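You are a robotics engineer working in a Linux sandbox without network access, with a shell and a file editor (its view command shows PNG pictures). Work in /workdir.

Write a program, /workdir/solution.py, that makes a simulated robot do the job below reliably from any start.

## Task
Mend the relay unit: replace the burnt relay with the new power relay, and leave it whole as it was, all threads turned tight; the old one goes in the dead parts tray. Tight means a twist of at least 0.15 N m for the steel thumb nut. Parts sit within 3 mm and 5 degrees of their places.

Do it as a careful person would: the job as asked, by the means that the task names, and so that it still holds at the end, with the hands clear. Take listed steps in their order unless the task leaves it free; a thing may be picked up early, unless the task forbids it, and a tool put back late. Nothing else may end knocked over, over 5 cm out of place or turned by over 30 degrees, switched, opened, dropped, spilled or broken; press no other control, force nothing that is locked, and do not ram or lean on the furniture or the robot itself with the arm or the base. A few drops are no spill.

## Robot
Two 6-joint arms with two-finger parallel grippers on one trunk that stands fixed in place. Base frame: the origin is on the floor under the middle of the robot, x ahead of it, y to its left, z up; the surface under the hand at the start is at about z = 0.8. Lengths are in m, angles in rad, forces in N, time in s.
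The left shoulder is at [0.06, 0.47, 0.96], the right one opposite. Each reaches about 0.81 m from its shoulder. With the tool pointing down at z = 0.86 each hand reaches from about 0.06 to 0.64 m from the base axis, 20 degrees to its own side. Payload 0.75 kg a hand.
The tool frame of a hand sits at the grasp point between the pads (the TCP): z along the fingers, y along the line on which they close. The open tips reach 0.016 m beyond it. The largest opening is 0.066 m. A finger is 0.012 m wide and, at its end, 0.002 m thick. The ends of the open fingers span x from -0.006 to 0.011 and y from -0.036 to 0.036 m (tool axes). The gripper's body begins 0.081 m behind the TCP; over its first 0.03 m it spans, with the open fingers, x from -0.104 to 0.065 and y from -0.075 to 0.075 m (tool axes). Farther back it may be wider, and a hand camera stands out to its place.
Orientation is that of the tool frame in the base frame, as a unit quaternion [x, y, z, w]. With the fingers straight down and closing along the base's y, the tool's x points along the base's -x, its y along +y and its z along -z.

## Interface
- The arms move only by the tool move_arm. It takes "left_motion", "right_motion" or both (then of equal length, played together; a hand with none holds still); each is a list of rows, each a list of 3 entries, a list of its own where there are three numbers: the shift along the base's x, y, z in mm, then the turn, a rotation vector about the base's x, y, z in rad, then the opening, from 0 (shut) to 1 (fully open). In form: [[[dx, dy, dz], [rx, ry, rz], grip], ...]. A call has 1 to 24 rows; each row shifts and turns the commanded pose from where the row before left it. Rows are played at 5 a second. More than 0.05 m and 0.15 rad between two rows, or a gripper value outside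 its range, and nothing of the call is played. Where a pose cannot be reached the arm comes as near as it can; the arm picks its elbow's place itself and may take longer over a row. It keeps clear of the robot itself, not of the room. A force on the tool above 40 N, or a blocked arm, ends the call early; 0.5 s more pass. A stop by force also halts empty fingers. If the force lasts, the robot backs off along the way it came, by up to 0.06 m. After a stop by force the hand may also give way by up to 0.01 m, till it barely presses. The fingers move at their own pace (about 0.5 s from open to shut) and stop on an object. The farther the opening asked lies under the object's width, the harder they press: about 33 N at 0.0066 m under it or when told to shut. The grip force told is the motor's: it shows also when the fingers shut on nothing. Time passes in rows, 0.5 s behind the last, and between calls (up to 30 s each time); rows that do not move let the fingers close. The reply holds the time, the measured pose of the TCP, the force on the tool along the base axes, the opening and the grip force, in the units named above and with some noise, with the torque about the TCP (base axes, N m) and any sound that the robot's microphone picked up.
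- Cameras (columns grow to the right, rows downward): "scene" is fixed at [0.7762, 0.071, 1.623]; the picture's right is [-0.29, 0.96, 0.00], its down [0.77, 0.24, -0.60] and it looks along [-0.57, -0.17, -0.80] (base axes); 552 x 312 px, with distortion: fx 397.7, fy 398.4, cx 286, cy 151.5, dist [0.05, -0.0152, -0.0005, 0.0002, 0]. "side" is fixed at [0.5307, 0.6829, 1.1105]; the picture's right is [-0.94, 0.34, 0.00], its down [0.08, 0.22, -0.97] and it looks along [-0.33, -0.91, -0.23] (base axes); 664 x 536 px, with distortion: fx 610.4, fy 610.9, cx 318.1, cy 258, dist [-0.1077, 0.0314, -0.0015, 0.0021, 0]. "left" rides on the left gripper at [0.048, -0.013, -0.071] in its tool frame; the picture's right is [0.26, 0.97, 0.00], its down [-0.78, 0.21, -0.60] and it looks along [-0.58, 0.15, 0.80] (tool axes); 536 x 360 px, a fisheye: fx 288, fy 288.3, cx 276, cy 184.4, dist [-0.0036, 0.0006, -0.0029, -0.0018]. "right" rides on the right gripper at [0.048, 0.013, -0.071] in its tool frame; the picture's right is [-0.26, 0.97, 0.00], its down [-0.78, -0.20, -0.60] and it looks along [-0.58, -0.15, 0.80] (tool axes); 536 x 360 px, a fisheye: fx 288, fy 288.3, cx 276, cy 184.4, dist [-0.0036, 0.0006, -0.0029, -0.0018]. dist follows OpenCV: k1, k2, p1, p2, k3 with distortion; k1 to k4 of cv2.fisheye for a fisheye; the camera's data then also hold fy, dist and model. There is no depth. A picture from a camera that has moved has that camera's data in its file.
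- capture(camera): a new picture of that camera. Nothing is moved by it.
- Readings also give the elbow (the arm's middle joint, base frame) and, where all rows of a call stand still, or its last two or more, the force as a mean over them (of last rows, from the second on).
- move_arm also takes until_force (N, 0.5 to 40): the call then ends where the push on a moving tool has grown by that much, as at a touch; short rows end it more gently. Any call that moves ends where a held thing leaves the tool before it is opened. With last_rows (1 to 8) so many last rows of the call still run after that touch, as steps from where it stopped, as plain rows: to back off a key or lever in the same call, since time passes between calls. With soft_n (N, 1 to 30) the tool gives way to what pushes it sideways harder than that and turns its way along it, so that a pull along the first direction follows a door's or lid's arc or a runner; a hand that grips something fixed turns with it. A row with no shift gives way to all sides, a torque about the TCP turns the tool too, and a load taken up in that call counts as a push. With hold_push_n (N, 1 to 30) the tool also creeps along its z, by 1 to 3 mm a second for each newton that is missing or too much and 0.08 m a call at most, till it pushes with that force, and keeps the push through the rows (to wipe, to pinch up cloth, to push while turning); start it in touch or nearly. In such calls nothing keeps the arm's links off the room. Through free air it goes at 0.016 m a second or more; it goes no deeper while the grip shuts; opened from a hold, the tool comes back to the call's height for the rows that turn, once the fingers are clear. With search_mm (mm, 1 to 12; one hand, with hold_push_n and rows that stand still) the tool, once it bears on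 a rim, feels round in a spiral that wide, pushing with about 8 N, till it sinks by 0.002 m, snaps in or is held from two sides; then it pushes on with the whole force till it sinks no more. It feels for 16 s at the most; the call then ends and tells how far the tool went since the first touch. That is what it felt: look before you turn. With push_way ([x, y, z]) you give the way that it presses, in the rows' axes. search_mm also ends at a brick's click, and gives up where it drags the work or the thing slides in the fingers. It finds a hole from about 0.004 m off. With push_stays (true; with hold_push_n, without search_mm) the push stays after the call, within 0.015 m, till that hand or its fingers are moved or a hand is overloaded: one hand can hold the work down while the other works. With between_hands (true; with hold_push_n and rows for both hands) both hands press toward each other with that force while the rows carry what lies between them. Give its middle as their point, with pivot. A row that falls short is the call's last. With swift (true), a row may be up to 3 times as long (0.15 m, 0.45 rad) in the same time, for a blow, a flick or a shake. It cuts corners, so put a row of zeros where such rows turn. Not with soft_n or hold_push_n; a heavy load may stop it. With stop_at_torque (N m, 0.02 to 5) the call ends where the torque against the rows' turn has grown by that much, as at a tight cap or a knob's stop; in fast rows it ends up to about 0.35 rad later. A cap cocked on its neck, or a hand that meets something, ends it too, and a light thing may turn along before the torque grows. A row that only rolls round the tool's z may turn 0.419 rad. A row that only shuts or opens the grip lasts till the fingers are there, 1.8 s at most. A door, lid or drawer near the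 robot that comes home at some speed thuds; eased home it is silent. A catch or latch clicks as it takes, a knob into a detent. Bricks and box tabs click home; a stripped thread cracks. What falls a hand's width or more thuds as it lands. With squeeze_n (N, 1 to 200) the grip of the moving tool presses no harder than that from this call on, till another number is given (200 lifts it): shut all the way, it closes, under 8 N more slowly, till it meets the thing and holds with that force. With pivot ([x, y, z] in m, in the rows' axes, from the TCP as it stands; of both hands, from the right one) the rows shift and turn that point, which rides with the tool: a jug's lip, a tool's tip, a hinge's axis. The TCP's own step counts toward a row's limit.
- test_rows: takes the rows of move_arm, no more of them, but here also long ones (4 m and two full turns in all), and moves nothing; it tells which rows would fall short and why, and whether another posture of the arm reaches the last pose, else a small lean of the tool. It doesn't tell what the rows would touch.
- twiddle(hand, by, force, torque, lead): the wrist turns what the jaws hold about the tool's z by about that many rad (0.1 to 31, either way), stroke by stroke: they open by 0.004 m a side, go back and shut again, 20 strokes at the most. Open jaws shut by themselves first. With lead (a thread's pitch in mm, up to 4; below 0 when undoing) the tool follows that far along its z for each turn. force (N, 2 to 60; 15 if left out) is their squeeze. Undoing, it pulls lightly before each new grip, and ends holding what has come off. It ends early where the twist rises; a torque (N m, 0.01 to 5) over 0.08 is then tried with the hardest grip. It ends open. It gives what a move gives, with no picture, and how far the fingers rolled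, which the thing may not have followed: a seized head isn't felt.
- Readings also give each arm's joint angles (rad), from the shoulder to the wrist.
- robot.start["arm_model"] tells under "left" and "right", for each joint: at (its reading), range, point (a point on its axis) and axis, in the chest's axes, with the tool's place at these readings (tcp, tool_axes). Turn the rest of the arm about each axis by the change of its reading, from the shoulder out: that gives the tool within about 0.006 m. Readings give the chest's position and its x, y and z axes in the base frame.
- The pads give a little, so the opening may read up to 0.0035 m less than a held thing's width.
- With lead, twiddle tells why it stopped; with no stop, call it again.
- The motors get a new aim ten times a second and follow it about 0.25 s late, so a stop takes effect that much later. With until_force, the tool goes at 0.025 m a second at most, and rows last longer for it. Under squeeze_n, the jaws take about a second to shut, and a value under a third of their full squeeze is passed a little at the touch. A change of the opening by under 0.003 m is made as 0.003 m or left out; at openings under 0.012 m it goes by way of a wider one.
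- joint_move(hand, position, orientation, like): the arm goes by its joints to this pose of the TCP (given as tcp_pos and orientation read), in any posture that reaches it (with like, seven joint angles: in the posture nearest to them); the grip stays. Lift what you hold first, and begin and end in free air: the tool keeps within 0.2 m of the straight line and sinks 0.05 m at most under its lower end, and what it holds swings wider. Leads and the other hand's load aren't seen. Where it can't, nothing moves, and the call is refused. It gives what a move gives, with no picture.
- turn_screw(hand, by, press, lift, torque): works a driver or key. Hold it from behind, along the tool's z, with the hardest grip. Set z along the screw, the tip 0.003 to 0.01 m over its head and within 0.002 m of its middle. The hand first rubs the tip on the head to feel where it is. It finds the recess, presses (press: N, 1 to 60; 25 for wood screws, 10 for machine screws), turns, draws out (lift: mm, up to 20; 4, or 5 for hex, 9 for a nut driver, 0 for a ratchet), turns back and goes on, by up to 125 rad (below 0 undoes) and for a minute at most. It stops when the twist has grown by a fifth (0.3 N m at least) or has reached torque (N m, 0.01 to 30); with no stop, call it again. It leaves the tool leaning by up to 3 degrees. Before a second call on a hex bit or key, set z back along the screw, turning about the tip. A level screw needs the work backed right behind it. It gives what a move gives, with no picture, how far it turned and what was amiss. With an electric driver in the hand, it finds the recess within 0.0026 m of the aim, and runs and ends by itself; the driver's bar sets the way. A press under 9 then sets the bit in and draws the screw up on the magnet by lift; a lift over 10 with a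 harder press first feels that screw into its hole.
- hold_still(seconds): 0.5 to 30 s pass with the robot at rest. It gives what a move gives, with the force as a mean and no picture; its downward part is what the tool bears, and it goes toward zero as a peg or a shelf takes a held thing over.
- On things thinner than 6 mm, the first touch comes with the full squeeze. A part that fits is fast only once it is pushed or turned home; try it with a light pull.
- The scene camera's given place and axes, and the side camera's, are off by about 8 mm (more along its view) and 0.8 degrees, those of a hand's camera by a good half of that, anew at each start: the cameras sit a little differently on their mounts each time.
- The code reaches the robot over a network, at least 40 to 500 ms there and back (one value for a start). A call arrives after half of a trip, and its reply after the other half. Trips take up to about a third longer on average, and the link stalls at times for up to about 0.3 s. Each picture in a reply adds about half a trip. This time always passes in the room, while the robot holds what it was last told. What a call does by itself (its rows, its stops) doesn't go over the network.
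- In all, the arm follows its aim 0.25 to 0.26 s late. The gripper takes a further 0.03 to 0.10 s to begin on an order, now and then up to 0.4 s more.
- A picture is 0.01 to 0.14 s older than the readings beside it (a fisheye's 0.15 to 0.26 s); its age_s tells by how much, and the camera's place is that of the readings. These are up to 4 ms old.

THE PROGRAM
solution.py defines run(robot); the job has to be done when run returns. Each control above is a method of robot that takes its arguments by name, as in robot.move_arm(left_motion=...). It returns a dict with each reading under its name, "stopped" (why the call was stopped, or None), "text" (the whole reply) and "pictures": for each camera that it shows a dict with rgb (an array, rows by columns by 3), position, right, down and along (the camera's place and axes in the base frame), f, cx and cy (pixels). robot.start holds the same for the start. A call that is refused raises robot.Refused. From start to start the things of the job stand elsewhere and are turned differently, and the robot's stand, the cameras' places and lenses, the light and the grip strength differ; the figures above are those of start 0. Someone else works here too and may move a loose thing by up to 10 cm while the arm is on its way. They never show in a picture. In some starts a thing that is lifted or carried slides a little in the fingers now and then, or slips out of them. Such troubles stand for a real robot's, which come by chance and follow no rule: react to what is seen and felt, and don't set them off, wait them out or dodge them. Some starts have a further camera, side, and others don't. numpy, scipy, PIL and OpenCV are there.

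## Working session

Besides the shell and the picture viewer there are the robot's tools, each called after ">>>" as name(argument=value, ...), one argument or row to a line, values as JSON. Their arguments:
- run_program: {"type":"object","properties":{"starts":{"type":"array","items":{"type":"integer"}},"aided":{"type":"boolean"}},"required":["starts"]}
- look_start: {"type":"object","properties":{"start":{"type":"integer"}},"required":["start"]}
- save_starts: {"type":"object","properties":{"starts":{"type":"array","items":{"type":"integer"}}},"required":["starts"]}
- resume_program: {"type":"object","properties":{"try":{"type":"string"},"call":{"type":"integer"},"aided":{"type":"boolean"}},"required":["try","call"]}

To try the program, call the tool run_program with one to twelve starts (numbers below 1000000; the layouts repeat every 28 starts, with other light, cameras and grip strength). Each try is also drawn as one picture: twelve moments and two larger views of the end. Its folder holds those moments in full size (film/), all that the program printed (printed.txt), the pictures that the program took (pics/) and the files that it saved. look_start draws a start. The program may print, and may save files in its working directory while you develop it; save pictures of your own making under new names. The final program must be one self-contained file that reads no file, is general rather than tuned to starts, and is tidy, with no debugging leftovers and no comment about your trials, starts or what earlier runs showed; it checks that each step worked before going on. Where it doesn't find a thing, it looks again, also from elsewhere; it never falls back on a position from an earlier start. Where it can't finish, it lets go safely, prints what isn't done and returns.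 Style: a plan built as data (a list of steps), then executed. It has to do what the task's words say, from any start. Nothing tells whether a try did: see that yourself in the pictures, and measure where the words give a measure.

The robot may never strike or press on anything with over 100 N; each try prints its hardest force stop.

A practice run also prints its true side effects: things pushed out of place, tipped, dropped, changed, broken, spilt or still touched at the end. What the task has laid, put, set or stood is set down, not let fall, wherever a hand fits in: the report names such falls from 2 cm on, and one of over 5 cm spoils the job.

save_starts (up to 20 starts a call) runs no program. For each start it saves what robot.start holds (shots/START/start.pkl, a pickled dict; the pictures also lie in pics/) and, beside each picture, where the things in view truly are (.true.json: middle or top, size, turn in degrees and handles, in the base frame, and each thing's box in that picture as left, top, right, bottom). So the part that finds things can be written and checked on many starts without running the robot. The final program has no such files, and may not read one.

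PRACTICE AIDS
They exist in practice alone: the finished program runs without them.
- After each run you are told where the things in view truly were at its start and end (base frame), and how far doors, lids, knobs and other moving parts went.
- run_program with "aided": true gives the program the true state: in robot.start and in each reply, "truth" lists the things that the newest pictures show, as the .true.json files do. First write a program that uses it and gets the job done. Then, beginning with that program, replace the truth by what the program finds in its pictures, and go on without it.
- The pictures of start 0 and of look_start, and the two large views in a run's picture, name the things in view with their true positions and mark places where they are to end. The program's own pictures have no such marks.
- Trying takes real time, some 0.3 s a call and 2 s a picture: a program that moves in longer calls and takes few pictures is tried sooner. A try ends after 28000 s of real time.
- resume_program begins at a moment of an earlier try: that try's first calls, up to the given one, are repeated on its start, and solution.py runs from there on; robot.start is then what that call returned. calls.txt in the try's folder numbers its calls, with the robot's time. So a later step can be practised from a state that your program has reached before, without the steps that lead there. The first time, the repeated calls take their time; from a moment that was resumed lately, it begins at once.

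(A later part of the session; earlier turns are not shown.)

>>> run_program(
  starts=[20,22,13,5,27,3,9,14,16,18,19,23],
  aided=true,
)

```text
start 20: the program crashed; ended at 553 s after 332 calls; force stops 0; side effects: none; picture: runs/044_start20/film.png
truly, at the start (base frame, m): relay unit middle [0.377, -0.08, 0.849], turned -117.0 degrees; unit cover middle [0.377, -0.08, 0.864], turned -117.0 degrees; power relay middle [0.442, -0.296, 0.822], turned -106.0 degrees; steel thumb nut middle [0.42, -0.024, 0.892], turned -117.0 degrees; steel thumb nut middle [0.356, -0.148, 0.892], turned -117.0 degrees; dead parts tray top [0.416, 0.135, 0.804], turned -76.0 degrees; dead parts tray middle [0.416, 0.135, 0.812], turned -76.0 degrees; jumper board middle [0.567, 0.017, 0.811], turned -73.0 degrees; edge connector adapter middle [0.55, -0.049, 0.804], turned -95.0 degrees; relay holder middle [0.444, -0.263, 0.814], turned -70.0 degrees; printer port bracket middle [0.627, 0.028, 0.813], turned -82.0 degrees; 20-pin memory chip marked 006 middle [0.554, -0.1, 0.805], turned -102.0 degrees; clear relay middle [0.598, -0.058, 0.812], turned -83.0 degrees; 20-pin memory chip marked 005 middle [0.564, -0.101, 0.805], turned -112.0 degrees; chip tester power switch middle [0.567, 0.344, 0.845], slid to 0.0 (shut 0.0, open 0.012); 16-pin memory chip middle [0.578, -0.104, 0.805], turned -98.0 degrees
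truly, at the end (base frame, m): relay unit middle [0.377, -0.081, 0.849], turned -118.0 degrees; unit cover middle [0.377, -0.081, 0.864], turned -118.0 degrees; power relay middle [0.442, -0.296, 0.822], turned -106.0 degrees; steel thumb nut middle [0.439, -0.17, 0.807], turned -93.0 degrees; steel thumb nut middle [0.355, -0.148, 0.892], turned -149.0 degrees; dead parts tray top [0.416, 0.135, 0.804], turned -76.0 degrees; relay holder middle [0.444, -0.263, 0.814], turned -70.0 degrees; tin signal modulator middle [0.578, -0.193, 0.813], turned -98.0 degrees; red wire middle [0.581, -0.217, 0.803]; 20-pin memory chip marked 006 middle [0.554, -0.1, 0.805], turned -102.0 degrees; orange wire middle [0.589, -0.216, 0.805]; 20-pin memory chip marked 005 middle [0.564, -0.101, 0.805], turned -112.0 degrees; blue wire middle [0.59, -0.231, 0.804]; black wire middle [0.6, -0.222, 0.807]; 16-pin memory chip middle [0.578, -0.104, 0.805], turned -98.0 degrees; black wire middle [0.602, -0.234, 0.808]
truly, parts that move: chip tester power switch slides from 0 (shut) to 12 (open) mm: 0 at the start, 0 to 0 on the way, 0 at the end; cell contact slider slides from 0 (shut) to 7 (open) mm: 0 at the start, 0 to 0 on the way, 0 at the end; cell tester load key slides from 0 (shut) to 2 (open) mm: -0 at the start, -0 to -0 on the way, -0 at the end; chip tester test key slides from 0 (shut) to 2 (open) mm: -0 at the start, -0 to -0 on the way, -0 at the end; test socket lid turns from 0 (shut) to 105 (open) degrees: -0 at the start, -0 to -0 on the way, -0 at the end; sprung cell contact slides from 0 (shut) to 4 (open) mm: -0 at the start, -0 to -0 on the way, -0 at the end
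Could not take off the left nut: the thumb nut slipped out of the right hand.
Traceback (most recent call last):
  File "solution.py", line 2211, in run
    if not attempt(job,*entry):
           ~~~~~~~^^^^^^^^^^^^
  File "solution.py", line 2048, in attempt
    step(job, *arguments)
    ~~~~^^^^^^^^^^^^^^^^^
  File "solution.py", line 1779, in take_nut_off
    self.fetch_nut(nut)
    ~~~~~~~~~~~~~~^^^^^
  File "solution.py", line 1773, in fetch_nut
    self.fetch(self.use(nut.hand), nut)
    ~~~~~~~~~~^^^^^^^^^^^^^^^^^^^^^^^^^
  File "solution.py", line 1634, in fetch
    self.set_upright(hand, part)
    ~~~~~~~~~~~~~~~~^^^^^^^^^^^^
  File "solution.py", line 1618, in set_upright
    self.find(hand, part)
    ~~~~~~~~~^^^^^^^^^^^^
  File "solution.py", line 1467, in find
    self.find_nut(thing)
    ~~~~~~~~~~~~~^^^^^^^
  File "solution.py", line 1399, in find_nut
    for shot in shots * low:
                ~~~~~~^~~~~
TypeError: can't multiply sequence by non-int of type 'numpy.bool'

start 22: the program crashed; ended at 639 s after 364 calls; force stops 0; side effects: none; picture: runs/044_start22/film.png
truly, at the start (base frame, m): relay unit middle [0.447, -0.069, 0.849], turned -76.0 degrees; unit cover middle [0.447, -0.069, 0.864], turned -76.0 degrees; power relay middle [0.485, -0.31, 0.822], turned 98.0 degrees; steel thumb nut middle [0.442, 0.002, 0.892], turned -76.0 degrees; steel thumb nut middle [0.475, -0.134, 0.892], turned -76.0 degrees; dead parts tray top [0.46, 0.137, 0.804], turned -79.0 degrees; dead parts tray middle [0.46, 0.137, 0.812], turned -79.0 degrees; relay holder middle [0.504, -0.344, 0.814], turned -123.0 degrees; 20-pin memory chip marked 006 middle [0.654, -0.1, 0.805], turned -102.0 degrees; tin signal modulator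 middle [0.678, -0.193, 0.813], turned -98.0 degrees; 20-pin memory chip marked 005 middle [0.664, -0.101, 0.805], turned -112.0 degrees; red wire middle [0.681, -0.217, 0.803]; edge connector adapter middle [0.65, -0.049, 0.804], turned -95.0 degrees; orange wire middle [0.689, -0.216, 0.805]; 16-pin memory chip middle [0.678, -0.104, 0.805], turned -98.0 degrees; blue wire middle [0.69, -0.231, 0.804]
truly, at the end (base frame, m): relay unit middle [0.447, -0.065, 0.849], turned -73.0 degrees; unit cover middle [0.447, -0.065, 0.864], turned -73.0 degrees; power relay middle [0.485, -0.31, 0.822], turned 98.0 degrees; steel thumb nut middle [0.467, 0.088, 0.811], turned 35.0 degrees; steel thumb nut middle [0.479, -0.129, 0.892], turned -100.0 degrees; dead parts tray top [0.46, 0.137, 0.804], turned -79.0 degrees; dead parts tray middle [0.46, 0.137, 0.812], turned -79.0 degrees; edge connector adapter middle [0.65, -0.049, 0.804], turned -95.0 degrees; 20-pin memory chip marked 006 middle [0.654, -0.1, 0.805], turned -102.0 degrees; 20-pin memory chip marked 005 middle [0.664, -0.101, 0.805], turned -112.0 degrees; jumper board middle [0.667, 0.017, 0.811], turned -73.0 degrees; 16-pin memory chip middle [0.678, -0.104, 0.805], turned -98.0 degrees; relay holder middle [0.504, -0.344, 0.814], turned -123.0 degrees; clear relay middle [0.698, -0.058, 0.812], turned -83.0 degrees; tin signal modulator middle [0.678, -0.193, 0.813], turned -98.0 degrees; slot cover middle [0.697, -0.128, 0.805], turned -59.0 degrees
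truly, parts that move: chip tester power switch slides from 0 (shut) to 12 (open) mm: 0 at the start, 0 to 0 on the way, 0 at the end; chip tester test key slides from 0 (shut) to 2 (open) mm: -0 at the start, -0 to -0 on the way, -0 at the end; cell contact slider slides from 0 (shut) to 7 (open) mm: 0 at the start, 0 to 0 on the way, 0 at the end; cell tester load key slides from 0 (shut) to 2 (open) mm: -0 at the start, -0 to -0 on the way, -0 at the end; test socket lid turns from 0 (shut) to 105 (open) degrees: -0 at the start, -0 to -0 on the way, -0 at the end; sprung cell contact slides from 0 (shut) to 4 (open) mm: -0 at the start, -0 to -0 on the way, -0 at the end
Could not take off the left nut: the thumb nut slipped out of the left hand.
Traceback (most recent call last):
  File "solution.py", line 2211, in run
    if not attempt(job,*entry):
           ~~~~~~~^^^^^^^^^^^^
  File "solution.py", line 2048, in attempt
    step(job, *arguments)
    ~~~~^^^^^^^^^^^^^^^^^
  File "solution.py", line 1779, in take_nut_off
    self.fetch_nut(nut)
    ~~~~~~~~~~~~~~^^^^^
  File "solution.py", line 1773, in fetch_nut
    self.fetch(self.use(nut.hand), nut)
    ~~~~~~~~~~^^^^^^^^^^^^^^^^^^^^^^^^^
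  File "solution.py", line 1634, in fetch
    self.set_upright(hand, part)
    ~~~~~~~~~~~~~~~~^^^^^^^^^^^^
  File "solution.py", line 1618, in set_upright
    self.find(hand, part)
    ~~~~~~~~~^^^^^^^^^^^^
  File "solution.py", line 1467, in find
    self.find_nut(thing)
    ~~~~~~~~~~~~~^^^^^^^
  File "solution.py", line 1399, in find_nut
    for shot in shots * low:
                ~~~~~~^~~~~
TypeError: can't multiply sequence by non-int of type 'numpy.bool'

start 13: the program crashed; ended at 584 s after 353 calls; force stops 0; side effects: none; picture: runs/044_start13/film.png
truly, at the start (base frame, m): relay unit middle [0.368, -0.097, 0.849], turned -79.0 degrees; unit cover middle [0.368, -0.097, 0.864], turned -79.0 degrees; power relay middle [0.423, -0.264, 0.822], turned -18.0 degrees; steel thumb nut middle [0.366, -0.026, 0.892], turned -79.0 degrees; steel thumb nut middle [0.393, -0.163, 0.892], turned -79.0 degrees; dead parts tray top [0.434, 0.14, 0.804], turned -79.0 degrees; dead parts tray middle [0.434, 0.14, 0.812], turned -79.0 degrees; jumper board middle [0.567, 0.017, 0.811], turned -73.0 degrees; edge connector adapter middle [0.55, -0.049, 0.804], turned -95.0 degrees; relay holder middle [0.391, -0.29, 0.814], turned -122.0 degrees; 20-pin memory chip marked 006 middle [0.554, -0.1, 0.805], turned -102.0 degrees; 20-pin memory chip marked 005 middle [0.564, -0.101, 0.805], turned -112.0 degrees; clear relay middle [0.598, -0.058, 0.812], turned -83.0 degrees; 16-pin memory chip middle [0.578, -0.104, 0.805], turned -98.0 degrees; printer port bracket middle [0.627, 0.028, 0.813], turned -82.0 degrees; slot cover middle [0.597, -0.128, 0.805], turned -59.0 degrees
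truly, at the end (base frame, m): relay unit middle [0.365, -0.097, 0.849], turned -78.0 degrees; unit cover middle [0.365, -0.097, 0.864], turned -78.0 degrees; power relay middle [0.423, -0.264, 0.822], turned -18.0 degrees; steel thumb nut middle [0.362, -0.026, 0.898], turned -44.0 degrees; steel thumb nut middle [0.391, -0.163, 0.892], turned -108.0 degrees; dead parts tray top [0.434, 0.14, 0.804], turned -79.0 degrees; edge connector adapter middle [0.55, -0.049, 0.804], turned -95.0 degrees; 20-pin memory chip marked 006 middle [0.554, -0.1, 0.805], turned -102.0 degrees; dead parts tray middle [0.434, 0.14, 0.812], turned -79.0 degrees; jumper board middle [0.567, 0.017, 0.811], turned -73.0 degrees; 20-pin memory chip marked 005 middle [0.564, -0.101, 0.805], turned -112.0 degrees; 16-pin memory chip middle [0.578, -0.104, 0.805], turned -98.0 degrees; clear relay middle [0.598, -0.058, 0.812], turned -83.0 degrees; slot cover middle [0.597, -0.128, 0.805], turned -59.0 degrees; tin signal modulator middle [0.578, -0.193, 0.813], turned -98.0 degrees; nylon plug middle [0.618, -0.105, 0.808], turned -66.0 degrees
truly, parts that move: cell contact slider slides from 0 (shut) to 7 (open) mm: 0 at the start, 0 to 0 on the way, 0 at the end; chip tester test key slides from 0 (shut) to 2 (open) mm: -0 at the start, -0 to -0 on the way, -0 at the end; test socket lid turns from 0 (shut) to 105 (open) degrees: -0 at the start, -0 to -0 on the way, -0 at the end; chip tester power switch slides from 0 (shut) to 12 (open) mm: 0 at the start, 0 to 0 on the way, 0 at the end; sprung cell contact slides from 0 (shut) to 4 (open) mm: -0 at the start, -0 to -0 on the way, -0 at the end; cell tester load key slides from 0 (shut) to 2 (open) mm: -0 at the start, -0 to -0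 on the way, -0 at the end
Could not take off the left nut: the thumb nut slipped out of the right hand.
Traceback (most recent call last):
  File "solution.py", line 2211, in run
    if not attempt(job,*entry):
           ~~~~~~~^^^^^^^^^^^^
  File "solution.py", line 2048, in attempt
    step(job, *arguments)
    ~~~~^^^^^^^^^^^^^^^^^
  File "solution.py", line 1779, in take_nut_off
    self.fetch_nut(nut)
    ~~~~~~~~~~~~~~^^^^^
  File "solution.py", line 1773, in fetch_nut
    self.fetch(self.use(nut.hand), nut)
    ~~~~~~~~~~^^^^^^^^^^^^^^^^^^^^^^^^^
  File "solution.py", line 1634, in fetch
    self.set_upright(hand, part)
    ~~~~~~~~~~~~~~~~^^^^^^^^^^^^
  File "solution.py", line 1618, in set_upright
    self.find(hand, part)
    ~~~~~~~~~^^^^^^^^^^^^
  File "solution.py", line 1467, in find
    self.find_nut(thing)
    ~~~~~~~~~~~~~^^^^^^^
  File "solution.py", line 1399, in find_nut
    for shot in shots * low:
                ~~~~~~^~~~~
TypeError: can't multiply sequence by non-int of type 'numpy.bool'

start 5: the program crashed; ended at 551 s after 343 calls; force stops 0; side effects: none; picture: runs/044_start5/film.png
truly, at the start (base frame, m): relay unit middle [0.288, -0.027, 0.849], turned -91.0 degrees; unit cover middle [0.288, -0.027, 0.864], turned -91.0 degrees; power relay middle [0.415, -0.142, 0.818], turned 48.0 degrees; steel thumb nut middle [0.301, 0.043, 0.892], turned -91.0 degrees; steel thumb nut middle [0.299, -0.097, 0.892], turned -91.0 degrees; dead parts tray top [0.375, 0.235, 0.804], turned -46.0 degrees; dead parts tray middle [0.375, 0.235, 0.812], turned -46.0 degrees; relay holder middle [0.4, -0.194, 0.814], turned -96.0 degrees; edge connector adapter middle [0.55, 0.102, 0.804], turned -95.0 degrees; jumper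 board middle [0.567, 0.167, 0.811], turned -73.0 degrees; 20-pin memory chip marked 006 middle [0.554, 0.051, 0.805], turned -102.0 degrees; 20-pin memory chip marked 005 middle [0.564, 0.05, 0.805], turned -112.0 degrees; clear relay middle [0.598, 0.092, 0.812], turned -83.0 degrees; 16-pin memory chip middle [0.578, 0.046, 0.805], turned -98.0 degrees; printer port bracket middle [0.627, 0.178, 0.813], turned -82.0 degrees; slot cover middle [0.597, 0.022, 0.805], turned -59.0 degrees
truly, at the end (base frame, m): relay unit middle [0.289, -0.027, 0.849], turned -91.0 degrees; unit cover middle [0.289, -0.027, 0.864], turned -91.0 degrees; power relay middle [0.415, -0.142, 0.818], turned 48.0 degrees; steel thumb nut middle [0.301, 0.043, 0.898], turned -50.0 degrees; steel thumb nut middle [0.3, -0.097, 0.892], turned -124.0 degrees; dead parts tray top [0.375, 0.235, 0.804], turned -46.0 degrees; dead parts tray middle [0.375, 0.235, 0.812], turned -46.0 degrees; relay holder middle [0.4, -0.194, 0.814], turned -96.0 degrees; 20-pin memory chip marked 006 middle [0.554, 0.051, 0.805], turned -102.0 degrees; edge connector adapter middle [0.55, 0.102, 0.804], turned -95.0 degrees; 20-pin memory chip marked 005 middle [0.564, 0.05, 0.805], turned -112.0 degrees; 16-pin memory chip middle [0.578, 0.046, 0.805], turned -98.0 degrees; tin signal modulator middle [0.578, -0.043, 0.813], turned -98.0 degrees; solder reel middle [0.545, -0.685, 0.812], turned -82.0 degrees; jumper board middle [0.567, 0.167, 0.811], turned -73.0 degrees; clear relay middle [0.598, 0.092, 0.812], turned -83.0 degrees
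truly, parts that move: chip tester test key slides from 0 (shut) to 2 (open) mm: -0 at the start, -0 to -0 on the way, -0 at the end; chip tester power switch slides from 0 (shut) to 12 (open) mm: 0 at the start, 0 to 0 on the way, 0 at the end; test socket lid turns from 0 (shut) to 105 (open) degrees: -0 at the start, -0 to -0 on the way, -0 at the end; cell contact slider slides from 0 (shut) to 7 (open) mm: 0 at the start, 0 to 0 on the way, 0 at the end; cell tester load key slides from 0 (shut) to 2 (open) mm: -0 at the start, -0 to -0 on the way, -0 at the end
Could not take off the left nut: the thumb nut slipped out of the left hand.
Traceback (most recent call last):
  File "solution.py", line 2211, in run
    if not attempt(job,*entry):
           ~~~~~~~^^^^^^^^^^^^
  File "solution.py", line 2048, in attempt
    step(job, *arguments)
    ~~~~^^^^^^^^^^^^^^^^^
  File "solution.py", line 1779, in take_nut_off
    self.fetch_nut(nut)
    ~~~~~~~~~~~~~~^^^^^
  File "solution.py", line 1773, in fetch_nut
    self.fetch(self.use(nut.hand), nut)
    ~~~~~~~~~~^^^^^^^^^^^^^^^^^^^^^^^^^
  File "solution.py", line 1634, in fetch
    self.set_upright(hand, part)
    ~~~~~~~~~~~~~~~~^^^^^^^^^^^^
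  File "solution.py", line 1618, in set_upright
    self.find(hand, part)
    ~~~~~~~~~^^^^^^^^^^^^
  File "solution.py", line 1467, in find
    self.find_nut(thing)
    ~~~~~~~~~~~~~^^^^^^^
  File "solution.py", line 1399, in find_nut
    for shot in shots * low:
                ~~~~~~^~~~~
TypeError: can't multiply sequence by non-int of type 'numpy.bool'

start 27: the program crashed; ended at 484 s after 340 calls; force stops 0; side effects: none; picture: runs/044_start27/film.png
truly, at the start (base frame, m): relay unit middle [0.405, 0.0, 0.849], turned -108.0 degrees; unit cover middle [0.405, 0.0, 0.864], turned -108.0 degrees; power relay middle [0.38, -0.169, 0.814], turned -89.0 degrees; steel thumb nut middle [0.439, 0.063, 0.892], turned -108.0 degrees; steel thumb nut middle [0.394, -0.07, 0.892], turned -108.0 degrees; dead parts tray top [0.406, 0.22, 0.804], turned -117.0 degrees; relay holder middle [0.398, -0.235, 0.814], turned -95.0 degrees; dead parts tray middle [0.406, 0.22, 0.812], turned -117.0 degrees; tin signal modulator middle [0.578, -0.093, 0.813], turned -98.0 degrees; red wire middle [0.581, -0.117, 0.803]; 20-pin memory chip marked 006 middle [0.554, 0.001, 0.805], turned -102.0 degrees; orange wire middle [0.589, -0.116, 0.805]; blue wire middle [0.59, -0.131, 0.804]; jumper board middle [0.567, 0.117, 0.811], turned -73.0 degrees; 20-pin memory chip marked 005 middle [0.564, 0.0, 0.805], turned -112.0 degrees; black wire middle [0.601, -0.122, 0.807]
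truly, at the end (base frame, m): relay unit middle [0.405, 0.0, 0.849], turned -108.0 degrees; unit cover middle [0.405, 0.0, 0.864], turned -108.0 degrees; power relay middle [0.38, -0.169, 0.814], turned -89.0 degrees; steel thumb nut middle [0.439, 0.063, 0.898], turned -65.0 degrees; steel thumb nut middle [0.394, -0.07, 0.892], turned -136.0 degrees; dead parts tray top [0.406, 0.22, 0.804], turned -117.0 degrees; edge connector adapter middle [0.55, 0.052, 0.804], turned -95.0 degrees; 20-pin memory chip marked 006 middle [0.554, 0.001, 0.805], turned -102.0 degrees; 20-pin memory chip marked 005 middle [0.564, 0.0, 0.805], turned -112.0 degrees; jumper board middle [0.567, 0.117, 0.811], turned -73.0 degrees; 16-pin memory chip middle [0.578, -0.004, 0.805], turned -98.0 degrees; clear relay middle [0.598, 0.042, 0.812], turned -83.0 degrees; dead parts tray middle [0.406, 0.22, 0.812], turned -117.0 degrees; slot cover middle [0.597, -0.028, 0.805], turned -59.0 degrees; nylon plug middle [0.618, -0.005, 0.808], turned -66.0 degrees; tin signal modulator middle [0.578, -0.093, 0.813], turned -98.0 degrees
truly, parts that move: cell tester load key slides from 0 (shut) to 2 (open) mm: -0 at the start, -0 to -0 on the way, -0 at the end; cell contact slider slides from 0 (shut) to 7 (open) mm: 0 at the start, 0 to 0 on the way, 0 at the end; chip tester test key slides from 0 (shut) to 2 (open) mm: -0 at the start, -0 to -0 on the way, -0 at the end; chip tester power switch slides from 0 (shut) to 12 (open) mm: 0 at the start, 0 to 0 on the way, 0 at the end; test socket lid turns from 0 (shut) to 105 (open) degrees: -0 at the start, -0 to -0 on the way, -0 at the end
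Could not take off the left nut: the thumb nut slipped out of the left hand.
Traceback (most recent call last):
  File "solution.py", line 2211, in run
    if not attempt(job,*entry):
           ~~~~~~~^^^^^^^^^^^^
  File "solution.py", line 2048, in attempt
    step(job, *arguments)
    ~~~~^^^^^^^^^^^^^^^^^
  File "solution.py", line 1779, in take_nut_off
    self.fetch_nut(nut)
    ~~~~~~~~~~~~~~^^^^^
  File "solution.py", line 1773, in fetch_nut
    self.fetch(self.use(nut.hand), nut)
    ~~~~~~~~~~^^^^^^^^^^^^^^^^^^^^^^^^^
  File "solution.py", line 1634, in fetch
    self.set_upright(hand, part)
    ~~~~~~~~~~~~~~~~^^^^^^^^^^^^
  File "solution.py", line 1618, in set_upright
    self.find(hand, part)
    ~~~~~~~~~^^^^^^^^^^^^
  File "solution.py", line 1467, in find
    self.find_nut(thing)
    ~~~~~~~~~~~~~^^^^^^^
  File "solution.py", line 1399, in find_nut
    for shot in shots * low:
                ~~~~~~^~~~~
TypeError: can't multiply sequence by non-int of type 'numpy.bool'

start 3: the program crashed; ended at 467 s after 337 calls; force stops 0; side effects: none; picture: runs/044_start3/film.png
truly, at the start (base frame, m): relay unit middle [0.342, -0.055, 0.849], turned -109.0 degrees; unit cover middle [0.342, -0.055, 0.864], turned -109.0 degrees; power relay middle [0.433, -0.269, 0.833], turned -98.0 degrees; steel thumb nut middle [0.376, 0.007, 0.892], turned -109.0 degrees; steel thumb nut middle [0.33, -0.125, 0.892], turned -109.0 degrees; dead parts tray top [0.408, 0.168, 0.804], turned -118.0 degrees; dead parts tray middle [0.408, 0.168, 0.812], turned -118.0 degrees; relay holder middle [0.431, -0.269, 0.814], turned -98.0 degrees; jumper board middle [0.567, 0.067, 0.811], turned -73.0 degrees; edge connector adapter middle [0.55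, 0.002, 0.804], turned -95.0 degrees; tin signal modulator middle [0.578, -0.143, 0.813], turned -98.0 degrees; 20-pin memory chip marked 006 middle [0.554, -0.049, 0.805], turned -102.0 degrees; red wire middle [0.581, -0.167, 0.803]; 20-pin memory chip marked 005 middle [0.564, -0.05, 0.805], turned -112.0 degrees; orange wire middle [0.589, -0.166, 0.805]; blue wire middle [0.59, -0.181, 0.804]
truly, at the end (base frame, m): relay unit middle [0.34, -0.055, 0.849], turned -110.0 degrees; unit cover middle [0.34, -0.055, 0.864], turned -110.0 degrees; power relay middle [0.433, -0.269, 0.833], turned -98.0 degrees; steel thumb nut middle [0.376, 0.006, 0.898], turned -67.0 degrees; steel thumb nut middle [0.328, -0.125, 0.892], turned -141.0 degrees; dead parts tray top [0.408, 0.168, 0.804], turned -118.0 degrees; dead parts tray middle [0.408, 0.168, 0.812], turned -118.0 degrees; edge connector adapter middle [0.55, 0.002, 0.804], turned -95.0 degrees; 20-pin memory chip marked 006 middle [0.554, -0.049, 0.805], turned -102.0 degrees; 20-pin memory chip marked 005 middle [0.564, -0.05, 0.805], turned -112.0 degrees; jumper board middle [0.567, 0.067, 0.811], turned -73.0 degrees; 16-pin memory chip middle [0.578, -0.054, 0.805], turned -98.0 degrees; clear relay middle [0.598, -0.008, 0.812], turned -83.0 degrees; slot cover middle [0.597, -0.078, 0.805], turned -59.0 degrees; tin signal modulator middle [0.578, -0.143, 0.813], turned -98.0 degrees; nylon plug middle [0.618, -0.055, 0.808], turned -66.0 degrees
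truly, parts that move: cell contact slider slides from 0 (shut) to 7 (open) mm: 0 at the start, 0 to 0 on the way, 0 at the end; chip tester test key slides from 0 (shut) to 2 (open) mm: -0 at the start, -0 to -0 on the way, -0 at the end; chip tester power switch slides from 0 (shut) to 12 (open) mm: 0 at the start, 0 to 0 on the way, 0 at the end; test socket lid turns from 0 (shut) to 105 (open) degrees: -0 at the start, -0 to -0 on the way, -0 at the end; cell tester load key slides from 0 (shut) to 2 (open) mm: -0 at the start, -0 to -0 on the way, -0 at the end; sprung cell contact slides from 0 (shut) to 4 (open) mm: -0 at the start, -0 to -0 on the way, -0 at the end
Could not take off the left nut: the thumb nut slipped out of the left hand.
Traceback (most recent call last):
  File "solution.py", line 2211, in run
    if not attempt(job,*entry):
           ~~~~~~~^^^^^^^^^^^^
  File "solution.py", line 2048, in attempt
    step(job, *arguments)
    ~~~~^^^^^^^^^^^^^^^^^
  File "solution.py", line 1779, in take_nut_off
    self.fetch_nut(nut)
    ~~~~~~~~~~~~~~^^^^^
  File "solution.py", line 1773, in fetch_nut
    self.fetch(self.use(nut.hand), nut)
    ~~~~~~~~~~^^^^^^^^^^^^^^^^^^^^^^^^^
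  File "solution.py", line 1634, in fetch
    self.set_upright(hand, part)
    ~~~~~~~~~~~~~~~~^^^^^^^^^^^^
  File "solution.py", line 1618, in set_upright
    self.find(hand, part)
    ~~~~~~~~~^^^^^^^^^^^^
  File "solution.py", line 1467, in find
    self.find_nut(thing)
    ~~~~~~~~~~~~~^^^^^^^
  File "solution.py", line 1399, in find_nut
    for shot in shots * low:
                ~~~~~~^~~~~
TypeError: can't multiply sequence by non-int of type 'numpy.bool'

start 9: the program crashed; ended at 532 s after 351 calls; force stops 0; side effects: none; picture: runs/044_start9/film.png
truly, at the start (base frame, m): relay unit middle [0.338, -0.196, 0.849], turned -81.0 degrees; unit cover middle [0.338, -0.196, 0.864], turned -81.0 degrees; power relay middle [0.373, -0.364, 0.833], turned -106.0 degrees; steel thumb nut middle [0.339, -0.125, 0.892], turned -81.0 degrees; steel thumb nut middle [0.361, -0.263, 0.892], turned -81.0 degrees; dead parts tray top [0.388, 0.028, 0.804], turned 169.0 degrees; spare memory chip middle [0.524, 0.482, 0.806], turned -90.0 degrees; relay holder middle [0.371, -0.363, 0.814], turned -106.0 degrees; spare memory chip middle [0.55, 0.482, 0.806], turned -98.0 degrees; chip tray middle [0.55, 0.51, 0.805], turned -90.0 degrees; chip tester test key middle [0.568, 0.362, 0.84], slid to -0.0 (shut 0.0, open 0.002); spare memory chip middle [0.576, 0.482, 0.806], turned -82.0 degrees; chip tester power switch middle [0.567, 0.294, 0.845], slid to 0.0 (shut 0.0, open 0.012); test socket lid middle [0.613, 0.356, 0.853], turned to -0.0 degrees (shut 0.0, open 105.0); chip tester middle [0.595, 0.32, 0.828], turned -90.0 degrees; tin signal modulator middle [0.578, -0.243, 0.813], turned -98.0 degrees
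truly, at the end (base frame, m): relay unit middle [0.338, -0.196, 0.849], turned -81.0 degrees; unit cover middle [0.338, -0.196, 0.864], turned -81.0 degrees; power relay middle [0.373, -0.364, 0.833], turned -106.0 degrees; steel thumb nut middle [0.352, -0.153, 0.892], turned -60.0 degrees; steel thumb nut middle [0.36, -0.264, 0.892], turned -109.0 degrees; dead parts tray top [0.388, 0.028, 0.804], turned 169.0 degrees; glue flake middle [0.521, -0.267, 0.802], turned -70.0 degrees; 20-pin memory chip marked 006 middle [0.554, -0.15, 0.805], turned -102.0 degrees; relay holder middle [0.371, -0.363, 0.814], turned -106.0 degrees; dead parts tray middle [0.388, 0.028, 0.812], turned 169.0 degrees; 20-pin memory chip marked 005 middle [0.564, -0.151, 0.805], turned -112.0 degrees; edge connector adapter middle [0.55, -0.099, 0.804], turned -95.0 degrees; 16-pin memory chip middle [0.578, -0.154, 0.805], turned -98.0 degrees; tin signal modulator middle [0.578, -0.243, 0.813], turned -98.0 degrees; clear relay middle [0.598, -0.108, 0.812], turned -83.0 degrees; slot cover middle [0.597, -0.178, 0.805], turned -59.0 degrees
truly, parts that move: chip tester test key slides from 0 (shut) to 2 (open) mm: -0 at the start, -0 to -0 on the way, -0 at the end; chip tester power switch slides from 0 (shut) to 12 (open) mm: 0 at the start, 0 to 0 on the way, 0 at the end; test socket lid turns from 0 (shut) to 105 (open) degrees: -0 at the start, -0 to -0 on the way, -0 at the end; cell contact slider slides from 0 (shut) to 7 (open) mm: 0 at the start, 0 to 0 on the way, 0 at the end; cell tester load key slides from 0 (shut) to 2 (open) mm: -0 at the start, -0 to -0 on the way, -0 at the end
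Could not take off the left nut: the thumb nut slipped out of the right hand.
Traceback (most recent call last):
  File "solution.py", line 2211, in run
    if not attempt(job,*entry):
           ~~~~~~~^^^^^^^^^^^^
  File "solution.py", line 2048, in attempt
    step(job, *arguments)
    ~~~~^^^^^^^^^^^^^^^^^
  File "solution.py", line 1779, in take_nut_off
    self.fetch_nut(nut)
    ~~~~~~~~~~~~~~^^^^^
  File "solution.py", line 1773, in fetch_nut
    self.fetch(self.use(nut.hand), nut)
    ~~~~~~~~~~^^^^^^^^^^^^^^^^^^^^^^^^^
  File "solution.py", line 1634, in fetch
    self.set_upright(hand, part)
    ~~~~~~~~~~~~~~~~^^^^^^^^^^^^
  File "solution.py", line 1618, in set_upright
    self.find(hand, part)
    ~~~~~~~~~^^^^^^^^^^^^
  File "solution.py", line 1467, in find
    self.find_nut(thing)
    ~~~~~~~~~~~~~^^^^^^^
  File "solution.py", line 1399, in find_nut
    for shot in shots * low:
                ~~~~~~^~~~~
TypeError: can't multiply sequence by non-int of type 'numpy.bool'

start 14: the program crashed; ended at 522 s after 375 calls; force stops 0; side effects: none; picture: runs/044_start14/film.png
truly, at the start (base frame, m): relay unit middle [0.394, -0.08, 0.849], turned -69.0 degrees; unit cover middle [0.394, -0.08, 0.864], turned -69.0 degrees; power relay middle [0.371, -0.285, 0.833], turned -95.0 degrees; steel thumb nut middle [0.38, -0.01, 0.892], turned -69.0 degrees; steel thumb nut middle [0.43, -0.141, 0.892], turned -69.0 degrees; dead parts tray top [0.376, 0.145, 0.804], turned -127.0 degrees; relay holder middle [0.369, -0.285, 0.814], turned -95.0 degrees; dead parts tray middle [0.376, 0.145, 0.812], turned -127.0 degrees; jumper board middle [0.567, 0.067, 0.811], turned -73.0 degrees; edge connector adapter middle [0.55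, 0.002, 0.804], turned -95.0 degrees; tin signal modulator middle [0.578, -0.143, 0.813], turned -98.0 degrees; 20-pin memory chip marked 006 middle [0.554, -0.049, 0.805], turned -102.0 degrees; red wire middle [0.581, -0.167, 0.803]; blue wire middle [0.59, -0.181, 0.804]; orange wire middle [0.589, -0.166, 0.805]; 20-pin memory chip marked 005 middle [0.564, -0.05, 0.805], turned -112.0 degrees
truly, at the end (base frame, m): relay unit middle [0.392, -0.08, 0.849], turned -69.0 degrees; unit cover middle [0.392, -0.08, 0.864], turned -69.0 degrees; power relay middle [0.371, -0.285, 0.833], turned -95.0 degrees; steel thumb nut middle [0.389, -0.037, 0.892], turned -34.0 degrees; steel thumb nut middle [0.429, -0.141, 0.892], turned -98.0 degrees; dead parts tray top [0.376, 0.145, 0.804], turned -127.0 degrees; 20-pin memory chip marked 006 middle [0.554, -0.049, 0.805], turned -102.0 degrees; edge connector adapter middle [0.55, 0.002, 0.804], turned -95.0 degrees; 20-pin memory chip marked 005 middle [0.564, -0.05, 0.805], turned -112.0 degrees; glue flake middle [0.521, -0.167, 0.802], turned -70.0 degrees; 16-pin memory chip middle [0.578, -0.054, 0.805], turned -98.0 degrees; tin signal modulator middle [0.578, -0.143, 0.813], turned -98.0 degrees; clear relay middle [0.598, -0.008, 0.812], turned -83.0 degrees; jumper board middle [0.567, 0.067, 0.811], turned -73.0 degrees; slot cover middle [0.597, -0.078, 0.805], turned -59.0 degrees; dead parts tray middle [0.376, 0.145, 0.812], turned -127.0 degrees
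truly, parts that move: cell contact slider slides from 0 (shut) to 7 (open) mm: 0 at the start, 0 to 0 on the way, 0 at the end; chip tester test key slides from 0 (shut) to 2 (open) mm: -0 at the start, -0 to -0 on the way, -0 at the end; cell tester load key slides from 0 (shut) to 2 (open) mm: -0 at the start, -0 to -0 on the way, -0 at the end; chip tester power switch slides from 0 (shut) to 12 (open) mm: 0 at the start, 0 to 0 on the way, 0 at the end; test socket lid turns from 0 (shut) to 105 (open) degrees: -0 at the start, -0 to -0 on the way, -0 at the end
Could not take off the left nut: the thumb nut slipped out of the right hand.
Traceback (most recent call last):
  File "solution.py", line 2211, in run
    if not attempt(job,*entry):
           ~~~~~~~^^^^^^^^^^^^
  File "solution.py", line 2048, in attempt
    step(job, *arguments)
    ~~~~^^^^^^^^^^^^^^^^^
  File "solution.py", line 1779, in take_nut_off
    self.fetch_nut(nut)
    ~~~~~~~~~~~~~~^^^^^
  File "solution.py", line 1773, in fetch_nut
    self.fetch(self.use(nut.hand), nut)
    ~~~~~~~~~~^^^^^^^^^^^^^^^^^^^^^^^^^
  File "solution.py", line 1634, in fetch
    self.set_upright(hand, part)
    ~~~~~~~~~~~~~~~~^^^^^^^^^^^^
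  File "solution.py", line 1618, in set_upright
    self.find(hand, part)
    ~~~~~~~~~^^^^^^^^^^^^
  File "solution.py", line 1467, in find
    self.find_nut(thing)
    ~~~~~~~~~~~~~^^^^^^^
  File "solution.py", line 1399, in find_nut
    for shot in shots * low:
                ~~~~~~^~~~~
TypeError: can't multiply sequence by non-int of type 'numpy.bool'

start 16: the program crashed; ended at 530 s after 340 calls; force stops 0; side effects: none; picture: runs/044_start16/film.png
truly, at the start (base frame, m): relay unit middle [0.323, -0.084, 0.849], turned -117.0 degrees; unit cover middle [0.323, -0.084, 0.864], turned -117.0 degrees; power relay middle [0.39, -0.262, 0.833], turned -99.0 degrees; steel thumb nut middle [0.366, -0.028, 0.892], turned -117.0 degrees; steel thumb nut middle [0.302, -0.152, 0.892], turned -117.0 degrees; dead parts tray top [0.4, 0.149, 0.804], turned -166.0 degrees; dead parts tray middle [0.4, 0.149, 0.812], turned -166.0 degrees; relay holder middle [0.388, -0.262, 0.814], turned -99.0 degrees; edge connector adapter middle [0.55, 0.001, 0.804], turned -95.0 degrees; jumper board middle [0.567, 0.067, 0.811], turned -73.0 degrees; 20-pin memory chip marked 006 middle [0.554, -0.05, 0.805], turned -102.0 degrees; 20-pin memory chip marked 005 middle [0.564, -0.051, 0.805], turned -112.0 degrees; 16-pin memory chip middle [0.578, -0.054, 0.805], turned -98.0 degrees; clear relay middle [0.598, -0.008, 0.812], turned -83.0 degrees; slot cover middle [0.597, -0.078, 0.805], turned -59.0 degrees; tin signal modulator middle [0.578, -0.143, 0.813], turned -98.0 degrees
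truly, at the end (base frame, m): relay unit middle [0.323, -0.084, 0.849], turned -117.0 degrees; unit cover middle [0.323, -0.084, 0.864], turned -117.0 degrees; power relay middle [0.39, -0.262, 0.833], turned -99.0 degrees; steel thumb nut middle [0.471, -0.158, 0.807], turned -147.0 degrees; steel thumb nut middle [0.301, -0.152, 0.892], turned -148.0 degrees; dead parts tray top [0.4, 0.149, 0.804], turned -166.0 degrees; tin signal modulator middle [0.578, -0.143, 0.813], turned -98.0 degrees; red wire middle [0.581, -0.167, 0.803]; orange wire middle [0.589, -0.166, 0.805]; blue wire middle [0.59, -0.181, 0.804]; black wire middle [0.6, -0.172, 0.807]; black wire middle [0.602, -0.184, 0.808]; relay holder middle [0.388, -0.262, 0.814], turned -99.0 degrees; 20-pin memory chip marked 006 middle [0.554, -0.05, 0.805], turned -102.0 degrees; nylon socket middle [0.623, -0.124, 0.809], turned -88.0 degrees; 20-pin memory chip marked 005 middle [0.564, -0.051, 0.805], turned -112.0 degrees
truly, parts that move: cell contact slider slides from 0 (shut) to 7 (open) mm: 0 at the start, 0 to 0 on the way, 0 at the end; cell tester load key slides from 0 (shut) to 2 (open) mm: -0 at the start, -0 to -0 on the way, -0 at the end; chip tester power switch slides from 0 (shut) to 12 (open) mm: 0 at the start, 0 to 0 on the way, 0 at the end; chip tester test key slides from 0 (shut) to 2 (open) mm: -0 at the start, -0 to -0 on the way, -0 at the end; test socket lid turns from 0 (shut) to 105 (open) degrees: -0 at the start, -0 to -0 on the way, -0 at the end
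Could not take off the left nut: the thumb nut slipped out of the right hand.
Traceback (most recent call last):
  File "solution.py", line 2211, in run
    if not attempt(job,*entry):
           ~~~~~~~^^^^^^^^^^^^
  File "solution.py", line 2048, in attempt
    step(job, *arguments)
    ~~~~^^^^^^^^^^^^^^^^^
  File "solution.py", line 1779, in take_nut_off
    self.fetch_nut(nut)
    ~~~~~~~~~~~~~~^^^^^
  File "solution.py", line 1773, in fetch_nut
    self.fetch(self.use(nut.hand), nut)
    ~~~~~~~~~~^^^^^^^^^^^^^^^^^^^^^^^^^
  File "solution.py", line 1634, in fetch
    self.set_upright(hand, part)
    ~~~~~~~~~~~~~~~~^^^^^^^^^^^^
  File "solution.py", line 1618, in set_upright
    self.find(hand, part)
    ~~~~~~~~~^^^^^^^^^^^^
  File "solution.py", line 1467, in find
    self.find_nut(thing)
    ~~~~~~~~~~~~~^^^^^^^
  File "solution.py", line 1399, in find_nut
    for shot in shots * low:
                ~~~~~~^~~~~
TypeError: can't multiply sequence by non-int of type 'numpy.bool'

start 18: the program crashed; ended at 506 s after 329 calls; force stops 0; side effects: none; picture: runs/044_start18/film.png
truly, at the start (base frame, m): relay unit middle [0.35, -0.126, 0.849], turned -67.0 degrees; unit cover middle [0.35, -0.126, 0.864], turned -67.0 degrees; power relay middle [0.393, -0.386, 0.816], turned -143.0 degrees; steel thumb nut middle [0.334, -0.057, 0.892], turned -67.0 degrees; steel thumb nut middle [0.388, -0.186, 0.892], turned -67.0 degrees; dead parts tray top [0.393, 0.063, 0.804], turned -93.0 degrees; relay holder middle [0.373, -0.332, 0.814], turned -55.0 degrees; dead parts tray middle [0.393, 0.063, 0.812], turned -93.0 degrees; tin signal modulator middle [0.578, -0.243, 0.813], turned -98.0 degrees; cell contact slider middle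 [0.55, -0.509, 0.839], slid to 0.0 (shut 0.0, open 0.007); red wire middle [0.581, -0.267, 0.803]; blue wire middle [0.59, -0.281, 0.804]; orange wire middle [0.589, -0.266, 0.805]; black wire middle [0.602, -0.284, 0.808]; black wire middle [0.6, -0.272, 0.807]; jumper board middle [0.567, -0.033, 0.811], turned -73.0 degrees
truly, at the end (base frame, m): relay unit middle [0.348, -0.126, 0.849], turned -66.0 degrees; unit cover middle [0.348, -0.126, 0.864], turned -66.0 degrees; power relay middle [0.393, -0.386, 0.816], turned -143.0 degrees; steel thumb nut middle [0.325, -0.206, 0.892], turned -49.0 degrees; steel thumb nut middle [0.387, -0.186, 0.892], turned -103.0 degrees; dead parts tray top [0.393, 0.063, 0.804], turned -93.0 degrees; relay holder middle [0.373, -0.332, 0.814], turned -55.0 degrees; 20-pin memory chip marked 006 middle [0.554, -0.15, 0.805], turned -102.0 degrees; 20-pin memory chip marked 005 middle [0.564, -0.151, 0.805], turned -112.0 degrees; tin signal modulator middle [0.578, -0.243, 0.813], turned -98.0 degrees; edge connector adapter middle [0.55, -0.099, 0.804], turned -95.0 degrees; red wire middle [0.581, -0.267, 0.803]; 16-pin memory chip middle [0.578, -0.154, 0.805], turned -98.0 degrees; orange wire middle [0.589, -0.266, 0.805]; blue wire middle [0.59, -0.281, 0.804]; black wire middle [0.6, -0.272, 0.807]
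truly, parts that move: cell contact slider slides from 0 (shut) to 7 (open) mm: 0 at the start, 0 to 0 on the way, 0 at the end; chip tester test key slides from 0 (shut) to 2 (open) mm: -0 at the start, -0 to -0 on the way, -0 at the end; test socket lid turns from 0 (shut) to 105 (open) degrees: -0 at the start, -0 to -0 on the way, -0 at the end; chip tester power switch slides from 0 (shut) to 12 (open) mm: 0 at the start, 0 to 0 on the way, 0 at the end; cell tester load key slides from 0 (shut) to 2 (open) mm: -0 at the start, -0 to -0 on the way, -0 at the end
Could not take off the left nut: the thumb nut slipped out of the right hand.
Traceback (most recent call last):
  File "solution.py", line 2211, in run
    if not attempt(job,*entry):
           ~~~~~~~^^^^^^^^^^^^
  File "solution.py", line 2048, in attempt
    step(job, *arguments)
    ~~~~^^^^^^^^^^^^^^^^^
  File "solution.py", line 1779, in take_nut_off
    self.fetch_nut(nut)
    ~~~~~~~~~~~~~~^^^^^
  File "solution.py", line 1773, in fetch_nut
    self.fetch(self.use(nut.hand), nut)
    ~~~~~~~~~~^^^^^^^^^^^^^^^^^^^^^^^^^
  File "solution.py", line 1634, in fetch
    self.set_upright(hand, part)
    ~~~~~~~~~~~~~~~~^^^^^^^^^^^^
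  File "solution.py", line 1618, in set_upright
    self.find(hand, part)
    ~~~~~~~~~^^^^^^^^^^^^
  File "solution.py", line 1467, in find
    self.find_nut(thing)
    ~~~~~~~~~~~~~^^^^^^^
  File "solution.py", line 1399, in find_nut
    for shot in shots * low:
                ~~~~~~^~~~~
TypeError: can't multiply sequence by non-int of type 'numpy.bool'

start 19: the program crashed; ended at 529 s after 337 calls; force stops 0; side effects: none; picture: runs/044_start19/film.png
truly, at the start (base frame, m): relay unit middle [0.456, -0.109, 0.849], turned -123.0 degrees; unit cover middle [0.456, -0.109, 0.864], turned -123.0 degrees; power relay middle [0.478, -0.334, 0.82], turned -108.0 degrees; steel thumb nut middle [0.504, -0.057, 0.892], turned -123.0 degrees; steel thumb nut middle [0.427, -0.174, 0.892], turned -123.0 degrees; dead parts tray top [0.499, 0.154, 0.804], turned -96.0 degrees; dead parts tray middle [0.499, 0.154, 0.812], turned -96.0 degrees; relay holder middle [0.53, -0.337, 0.814], turned -115.0 degrees; tin signal modulator middle [0.678, -0.193, 0.813], turned -98.0 degrees; 20-pin memory chip marked 006 middle [0.654, -0.1, 0.805], turned -102.0 degrees; red wire middle [0.681, -0.217, 0.803]; 20-pin memory chip marked 005 middle [0.664, -0.101, 0.805], turned -112.0 degrees; jumper board middle [0.667, 0.017, 0.811], turned -73.0 degrees; orange wire middle [0.689, -0.216, 0.805]; blue wire middle [0.69, -0.231, 0.804]; edge connector adapter middle [0.65, -0.049, 0.804], turned -95.0 degrees
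truly, at the end (base frame, m): relay unit middle [0.455, -0.109, 0.849], turned -124.0 degrees; unit cover middle [0.455, -0.109, 0.864], turned -124.0 degrees; power relay middle [0.478, -0.334, 0.82], turned -108.0 degrees; steel thumb nut middle [0.493, -0.085, 0.892], turned 3.0 degrees; steel thumb nut middle [0.427, -0.174, 0.892], turned -153.0 degrees; dead parts tray top [0.499, 0.154, 0.804], turned -96.0 degrees; 20-pin memory chip marked 006 middle [0.654, -0.1, 0.805], turned -102.0 degrees; edge connector adapter middle [0.65, -0.049, 0.804], turned -95.0 degrees; 20-pin memory chip marked 005 middle [0.664, -0.101, 0.805], turned -112.0 degrees; glue flake middle [0.621, -0.218, 0.802], turned -70.0 degrees; 16-pin memory chip middle [0.678, -0.104, 0.805], turned -98.0 degrees; tin signal modulator middle [0.678, -0.193, 0.813], turned -98.0 degrees; clear relay middle [0.698, -0.058, 0.812], turned -83.0 degrees; jumper board middle [0.667, 0.017, 0.811], turned -73.0 degrees; slot cover middle [0.697, -0.128, 0.805], turned -59.0 degrees; red wire middle [0.681, -0.217, 0.803]
truly, parts that move: cell contact slider slides from 0 (shut) to 7 (open) mm: 0 at the start, 0 to 0 on the way, 0 at the end; cell tester load key slides from 0 (shut) to 2 (open) mm: -0 at the start, -0 to -0 on the way, -0 at the end; chip tester test key slides from 0 (shut) to 2 (open) mm: -0 at the start, -0 to -0 on the way, -0 at the end; chip tester power switch slides from 0 (shut) to 12 (open) mm: 0 at the start, 0 to 0 on the way, 0 at the end
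Could not take off the left nut: the thumb nut slipped out of the right hand.
Traceback (most recent call last):
  File "solution.py", line 2211, in run
    if not attempt(job,*entry):
           ~~~~~~~^^^^^^^^^^^^
  File "solution.py", line 2048, in attempt
    step(job, *arguments)
    ~~~~^^^^^^^^^^^^^^^^^
  File "solution.py", line 1779, in take_nut_off
    self.fetch_nut(nut)
    ~~~~~~~~~~~~~~^^^^^
  File "solution.py", line 1773, in fetch_nut
    self.fetch(self.use(nut.hand), nut)
    ~~~~~~~~~~^^^^^^^^^^^^^^^^^^^^^^^^^
  File "solution.py", line 1634, in fetch
    self.set_upright(hand, part)
    ~~~~~~~~~~~~~~~~^^^^^^^^^^^^
  File "solution.py", line 1618, in set_upright
    self.find(hand, part)
    ~~~~~~~~~^^^^^^^^^^^^
  File "solution.py", line 1467, in find
    self.find_nut(thing)
    ~~~~~~~~~~~~~^^^^^^^
  File "solution.py", line 1399, in find_nut
    for shot in shots * low:
                ~~~~~~^~~~~
TypeError: can't multiply sequence by non-int of type 'numpy.bool'

start 23: the program crashed; ended at 462 s after 340 calls; force stops 0; side effects: none; picture: runs/044_start23/film.png
truly, at the start (base frame, m): relay unit middle [0.319, -0.086, 0.849], turned -80.0 degrees; unit cover middle [0.319, -0.086, 0.864], turned -80.0 degrees; power relay middle [0.383, -0.287, 0.816], turned 83.0 degrees; steel thumb nut middle [0.319, -0.015, 0.892], turned -80.0 degrees; steel thumb nut middle [0.343, -0.152, 0.892], turned -80.0 degrees; dead parts tray top [0.355, 0.205, 0.804], turned -82.0 degrees; relay holder middle [0.441, -0.26, 0.814], turned -90.0 degrees; dead parts tray middle [0.355, 0.205, 0.812], turned -82.0 degrees; edge connector adapter middle [0.55, 0.002, 0.804], turned -95.0 degrees; jumper board middle [0.567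, 0.067, 0.811], turned -73.0 degrees; tin signal modulator middle [0.578, -0.143, 0.813], turned -98.0 degrees; 20-pin memory chip marked 006 middle [0.554, -0.049, 0.805], turned -102.0 degrees; red wire middle [0.581, -0.167, 0.803]; 20-pin memory chip marked 005 middle [0.564, -0.05, 0.805], turned -112.0 degrees; orange wire middle [0.589, -0.166, 0.805]; blue wire middle [0.59, -0.181, 0.804]
truly, at the end (base frame, m): relay unit middle [0.318, -0.085, 0.849], turned -79.0 degrees; unit cover middle [0.318, -0.085, 0.864], turned -79.0 degrees; power relay middle [0.383, -0.287, 0.816], turned 83.0 degrees; steel thumb nut middle [0.326, -0.046, 0.892], turned -44.0 degrees; steel thumb nut middle [0.343, -0.152, 0.892], turned -108.0 degrees; dead parts tray top [0.355, 0.205, 0.804], turned -82.0 degrees; 20-pin memory chip marked 006 middle [0.554, -0.049, 0.805], turned -102.0 degrees; edge connector adapter middle [0.55, 0.002, 0.804], turned -95.0 degrees; 20-pin memory chip marked 005 middle [0.564, -0.05, 0.805], turned -112.0 degrees; relay holder middle [0.441, -0.26, 0.814], turned -90.0 degrees; 16-pin memory chip middle [0.578, -0.054, 0.805], turned -98.0 degrees; tin signal modulator middle [0.578, -0.143, 0.813], turned -98.0 degrees; jumper board middle [0.567, 0.067, 0.811], turned -73.0 degrees; clear relay middle [0.598, -0.008, 0.812], turned -83.0 degrees; slot cover middle [0.597, -0.078, 0.805], turned -59.0 degrees; spare memory chip middle [0.524, 0.582, 0.806], turned -90.0 degrees
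truly, parts that move: cell contact slider slides from 0 (shut) to 7 (open) mm: 0 at the start, 0 to 0 on the way, 0 at the end; cell tester load key slides from 0 (shut) to 2 (open) mm: -0 at the start, -0 to -0 on the way, -0 at the end; sprung cell contact slides from 0 (shut) to 4 (open) mm: -0 at the start, -0 to -0 on the way, -0 at the end; chip tester test key slides from 0 (shut) to 2 (open) mm: -0 at the start, -0 to -0 on the way, -0 at the end; chip tester power switch slides from 0 (shut) to 12 (open) mm: 0 at the start, 0 to 0 on the way, 0 at the end; test socket lid turns from 0 (shut) to 105 (open) degrees: -0 at the start, -0 to -0 on the way, -0 at the end
Could not take off the left nut: the thumb nut slipped out of the right hand.
Traceback (most recent call last):
  File "solution.py", line 2211, in run
    if not attempt(job,*entry):
           ~~~~~~~^^^^^^^^^^^^
  File "solution.py", line 2048, in attempt
    step(job, *arguments)
    ~~~~^^^^^^^^^^^^^^^^^
  File "solution.py", line 1779, in take_nut_off
    self.fetch_nut(nut)
    ~~~~~~~~~~~~~~^^^^^
  File "solution.py", line 1773, in fetch_nut
    self.fetch(self.use(nut.hand), nut)
    ~~~~~~~~~~^^^^^^^^^^^^^^^^^^^^^^^^^
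  File "solution.py", line 1634, in fetch
    self.set_upright(hand, part)
    ~~~~~~~~~~~~~~~~^^^^^^^^^^^^
  File "solution.py", line 1618, in set_upright
    self.find(hand, part)
    ~~~~~~~~~^^^^^^^^^^^^
  File "solution.py", line 1467, in find
    self.find_nut(thing)
    ~~~~~~~~~~~~~^^^^^^^
  File "solution.py", line 1399, in find_nut
    for shot in shots * low:
                ~~~~~~^~~~~
TypeError: can't multiply sequence by non-int of type 'numpy.bool'
```

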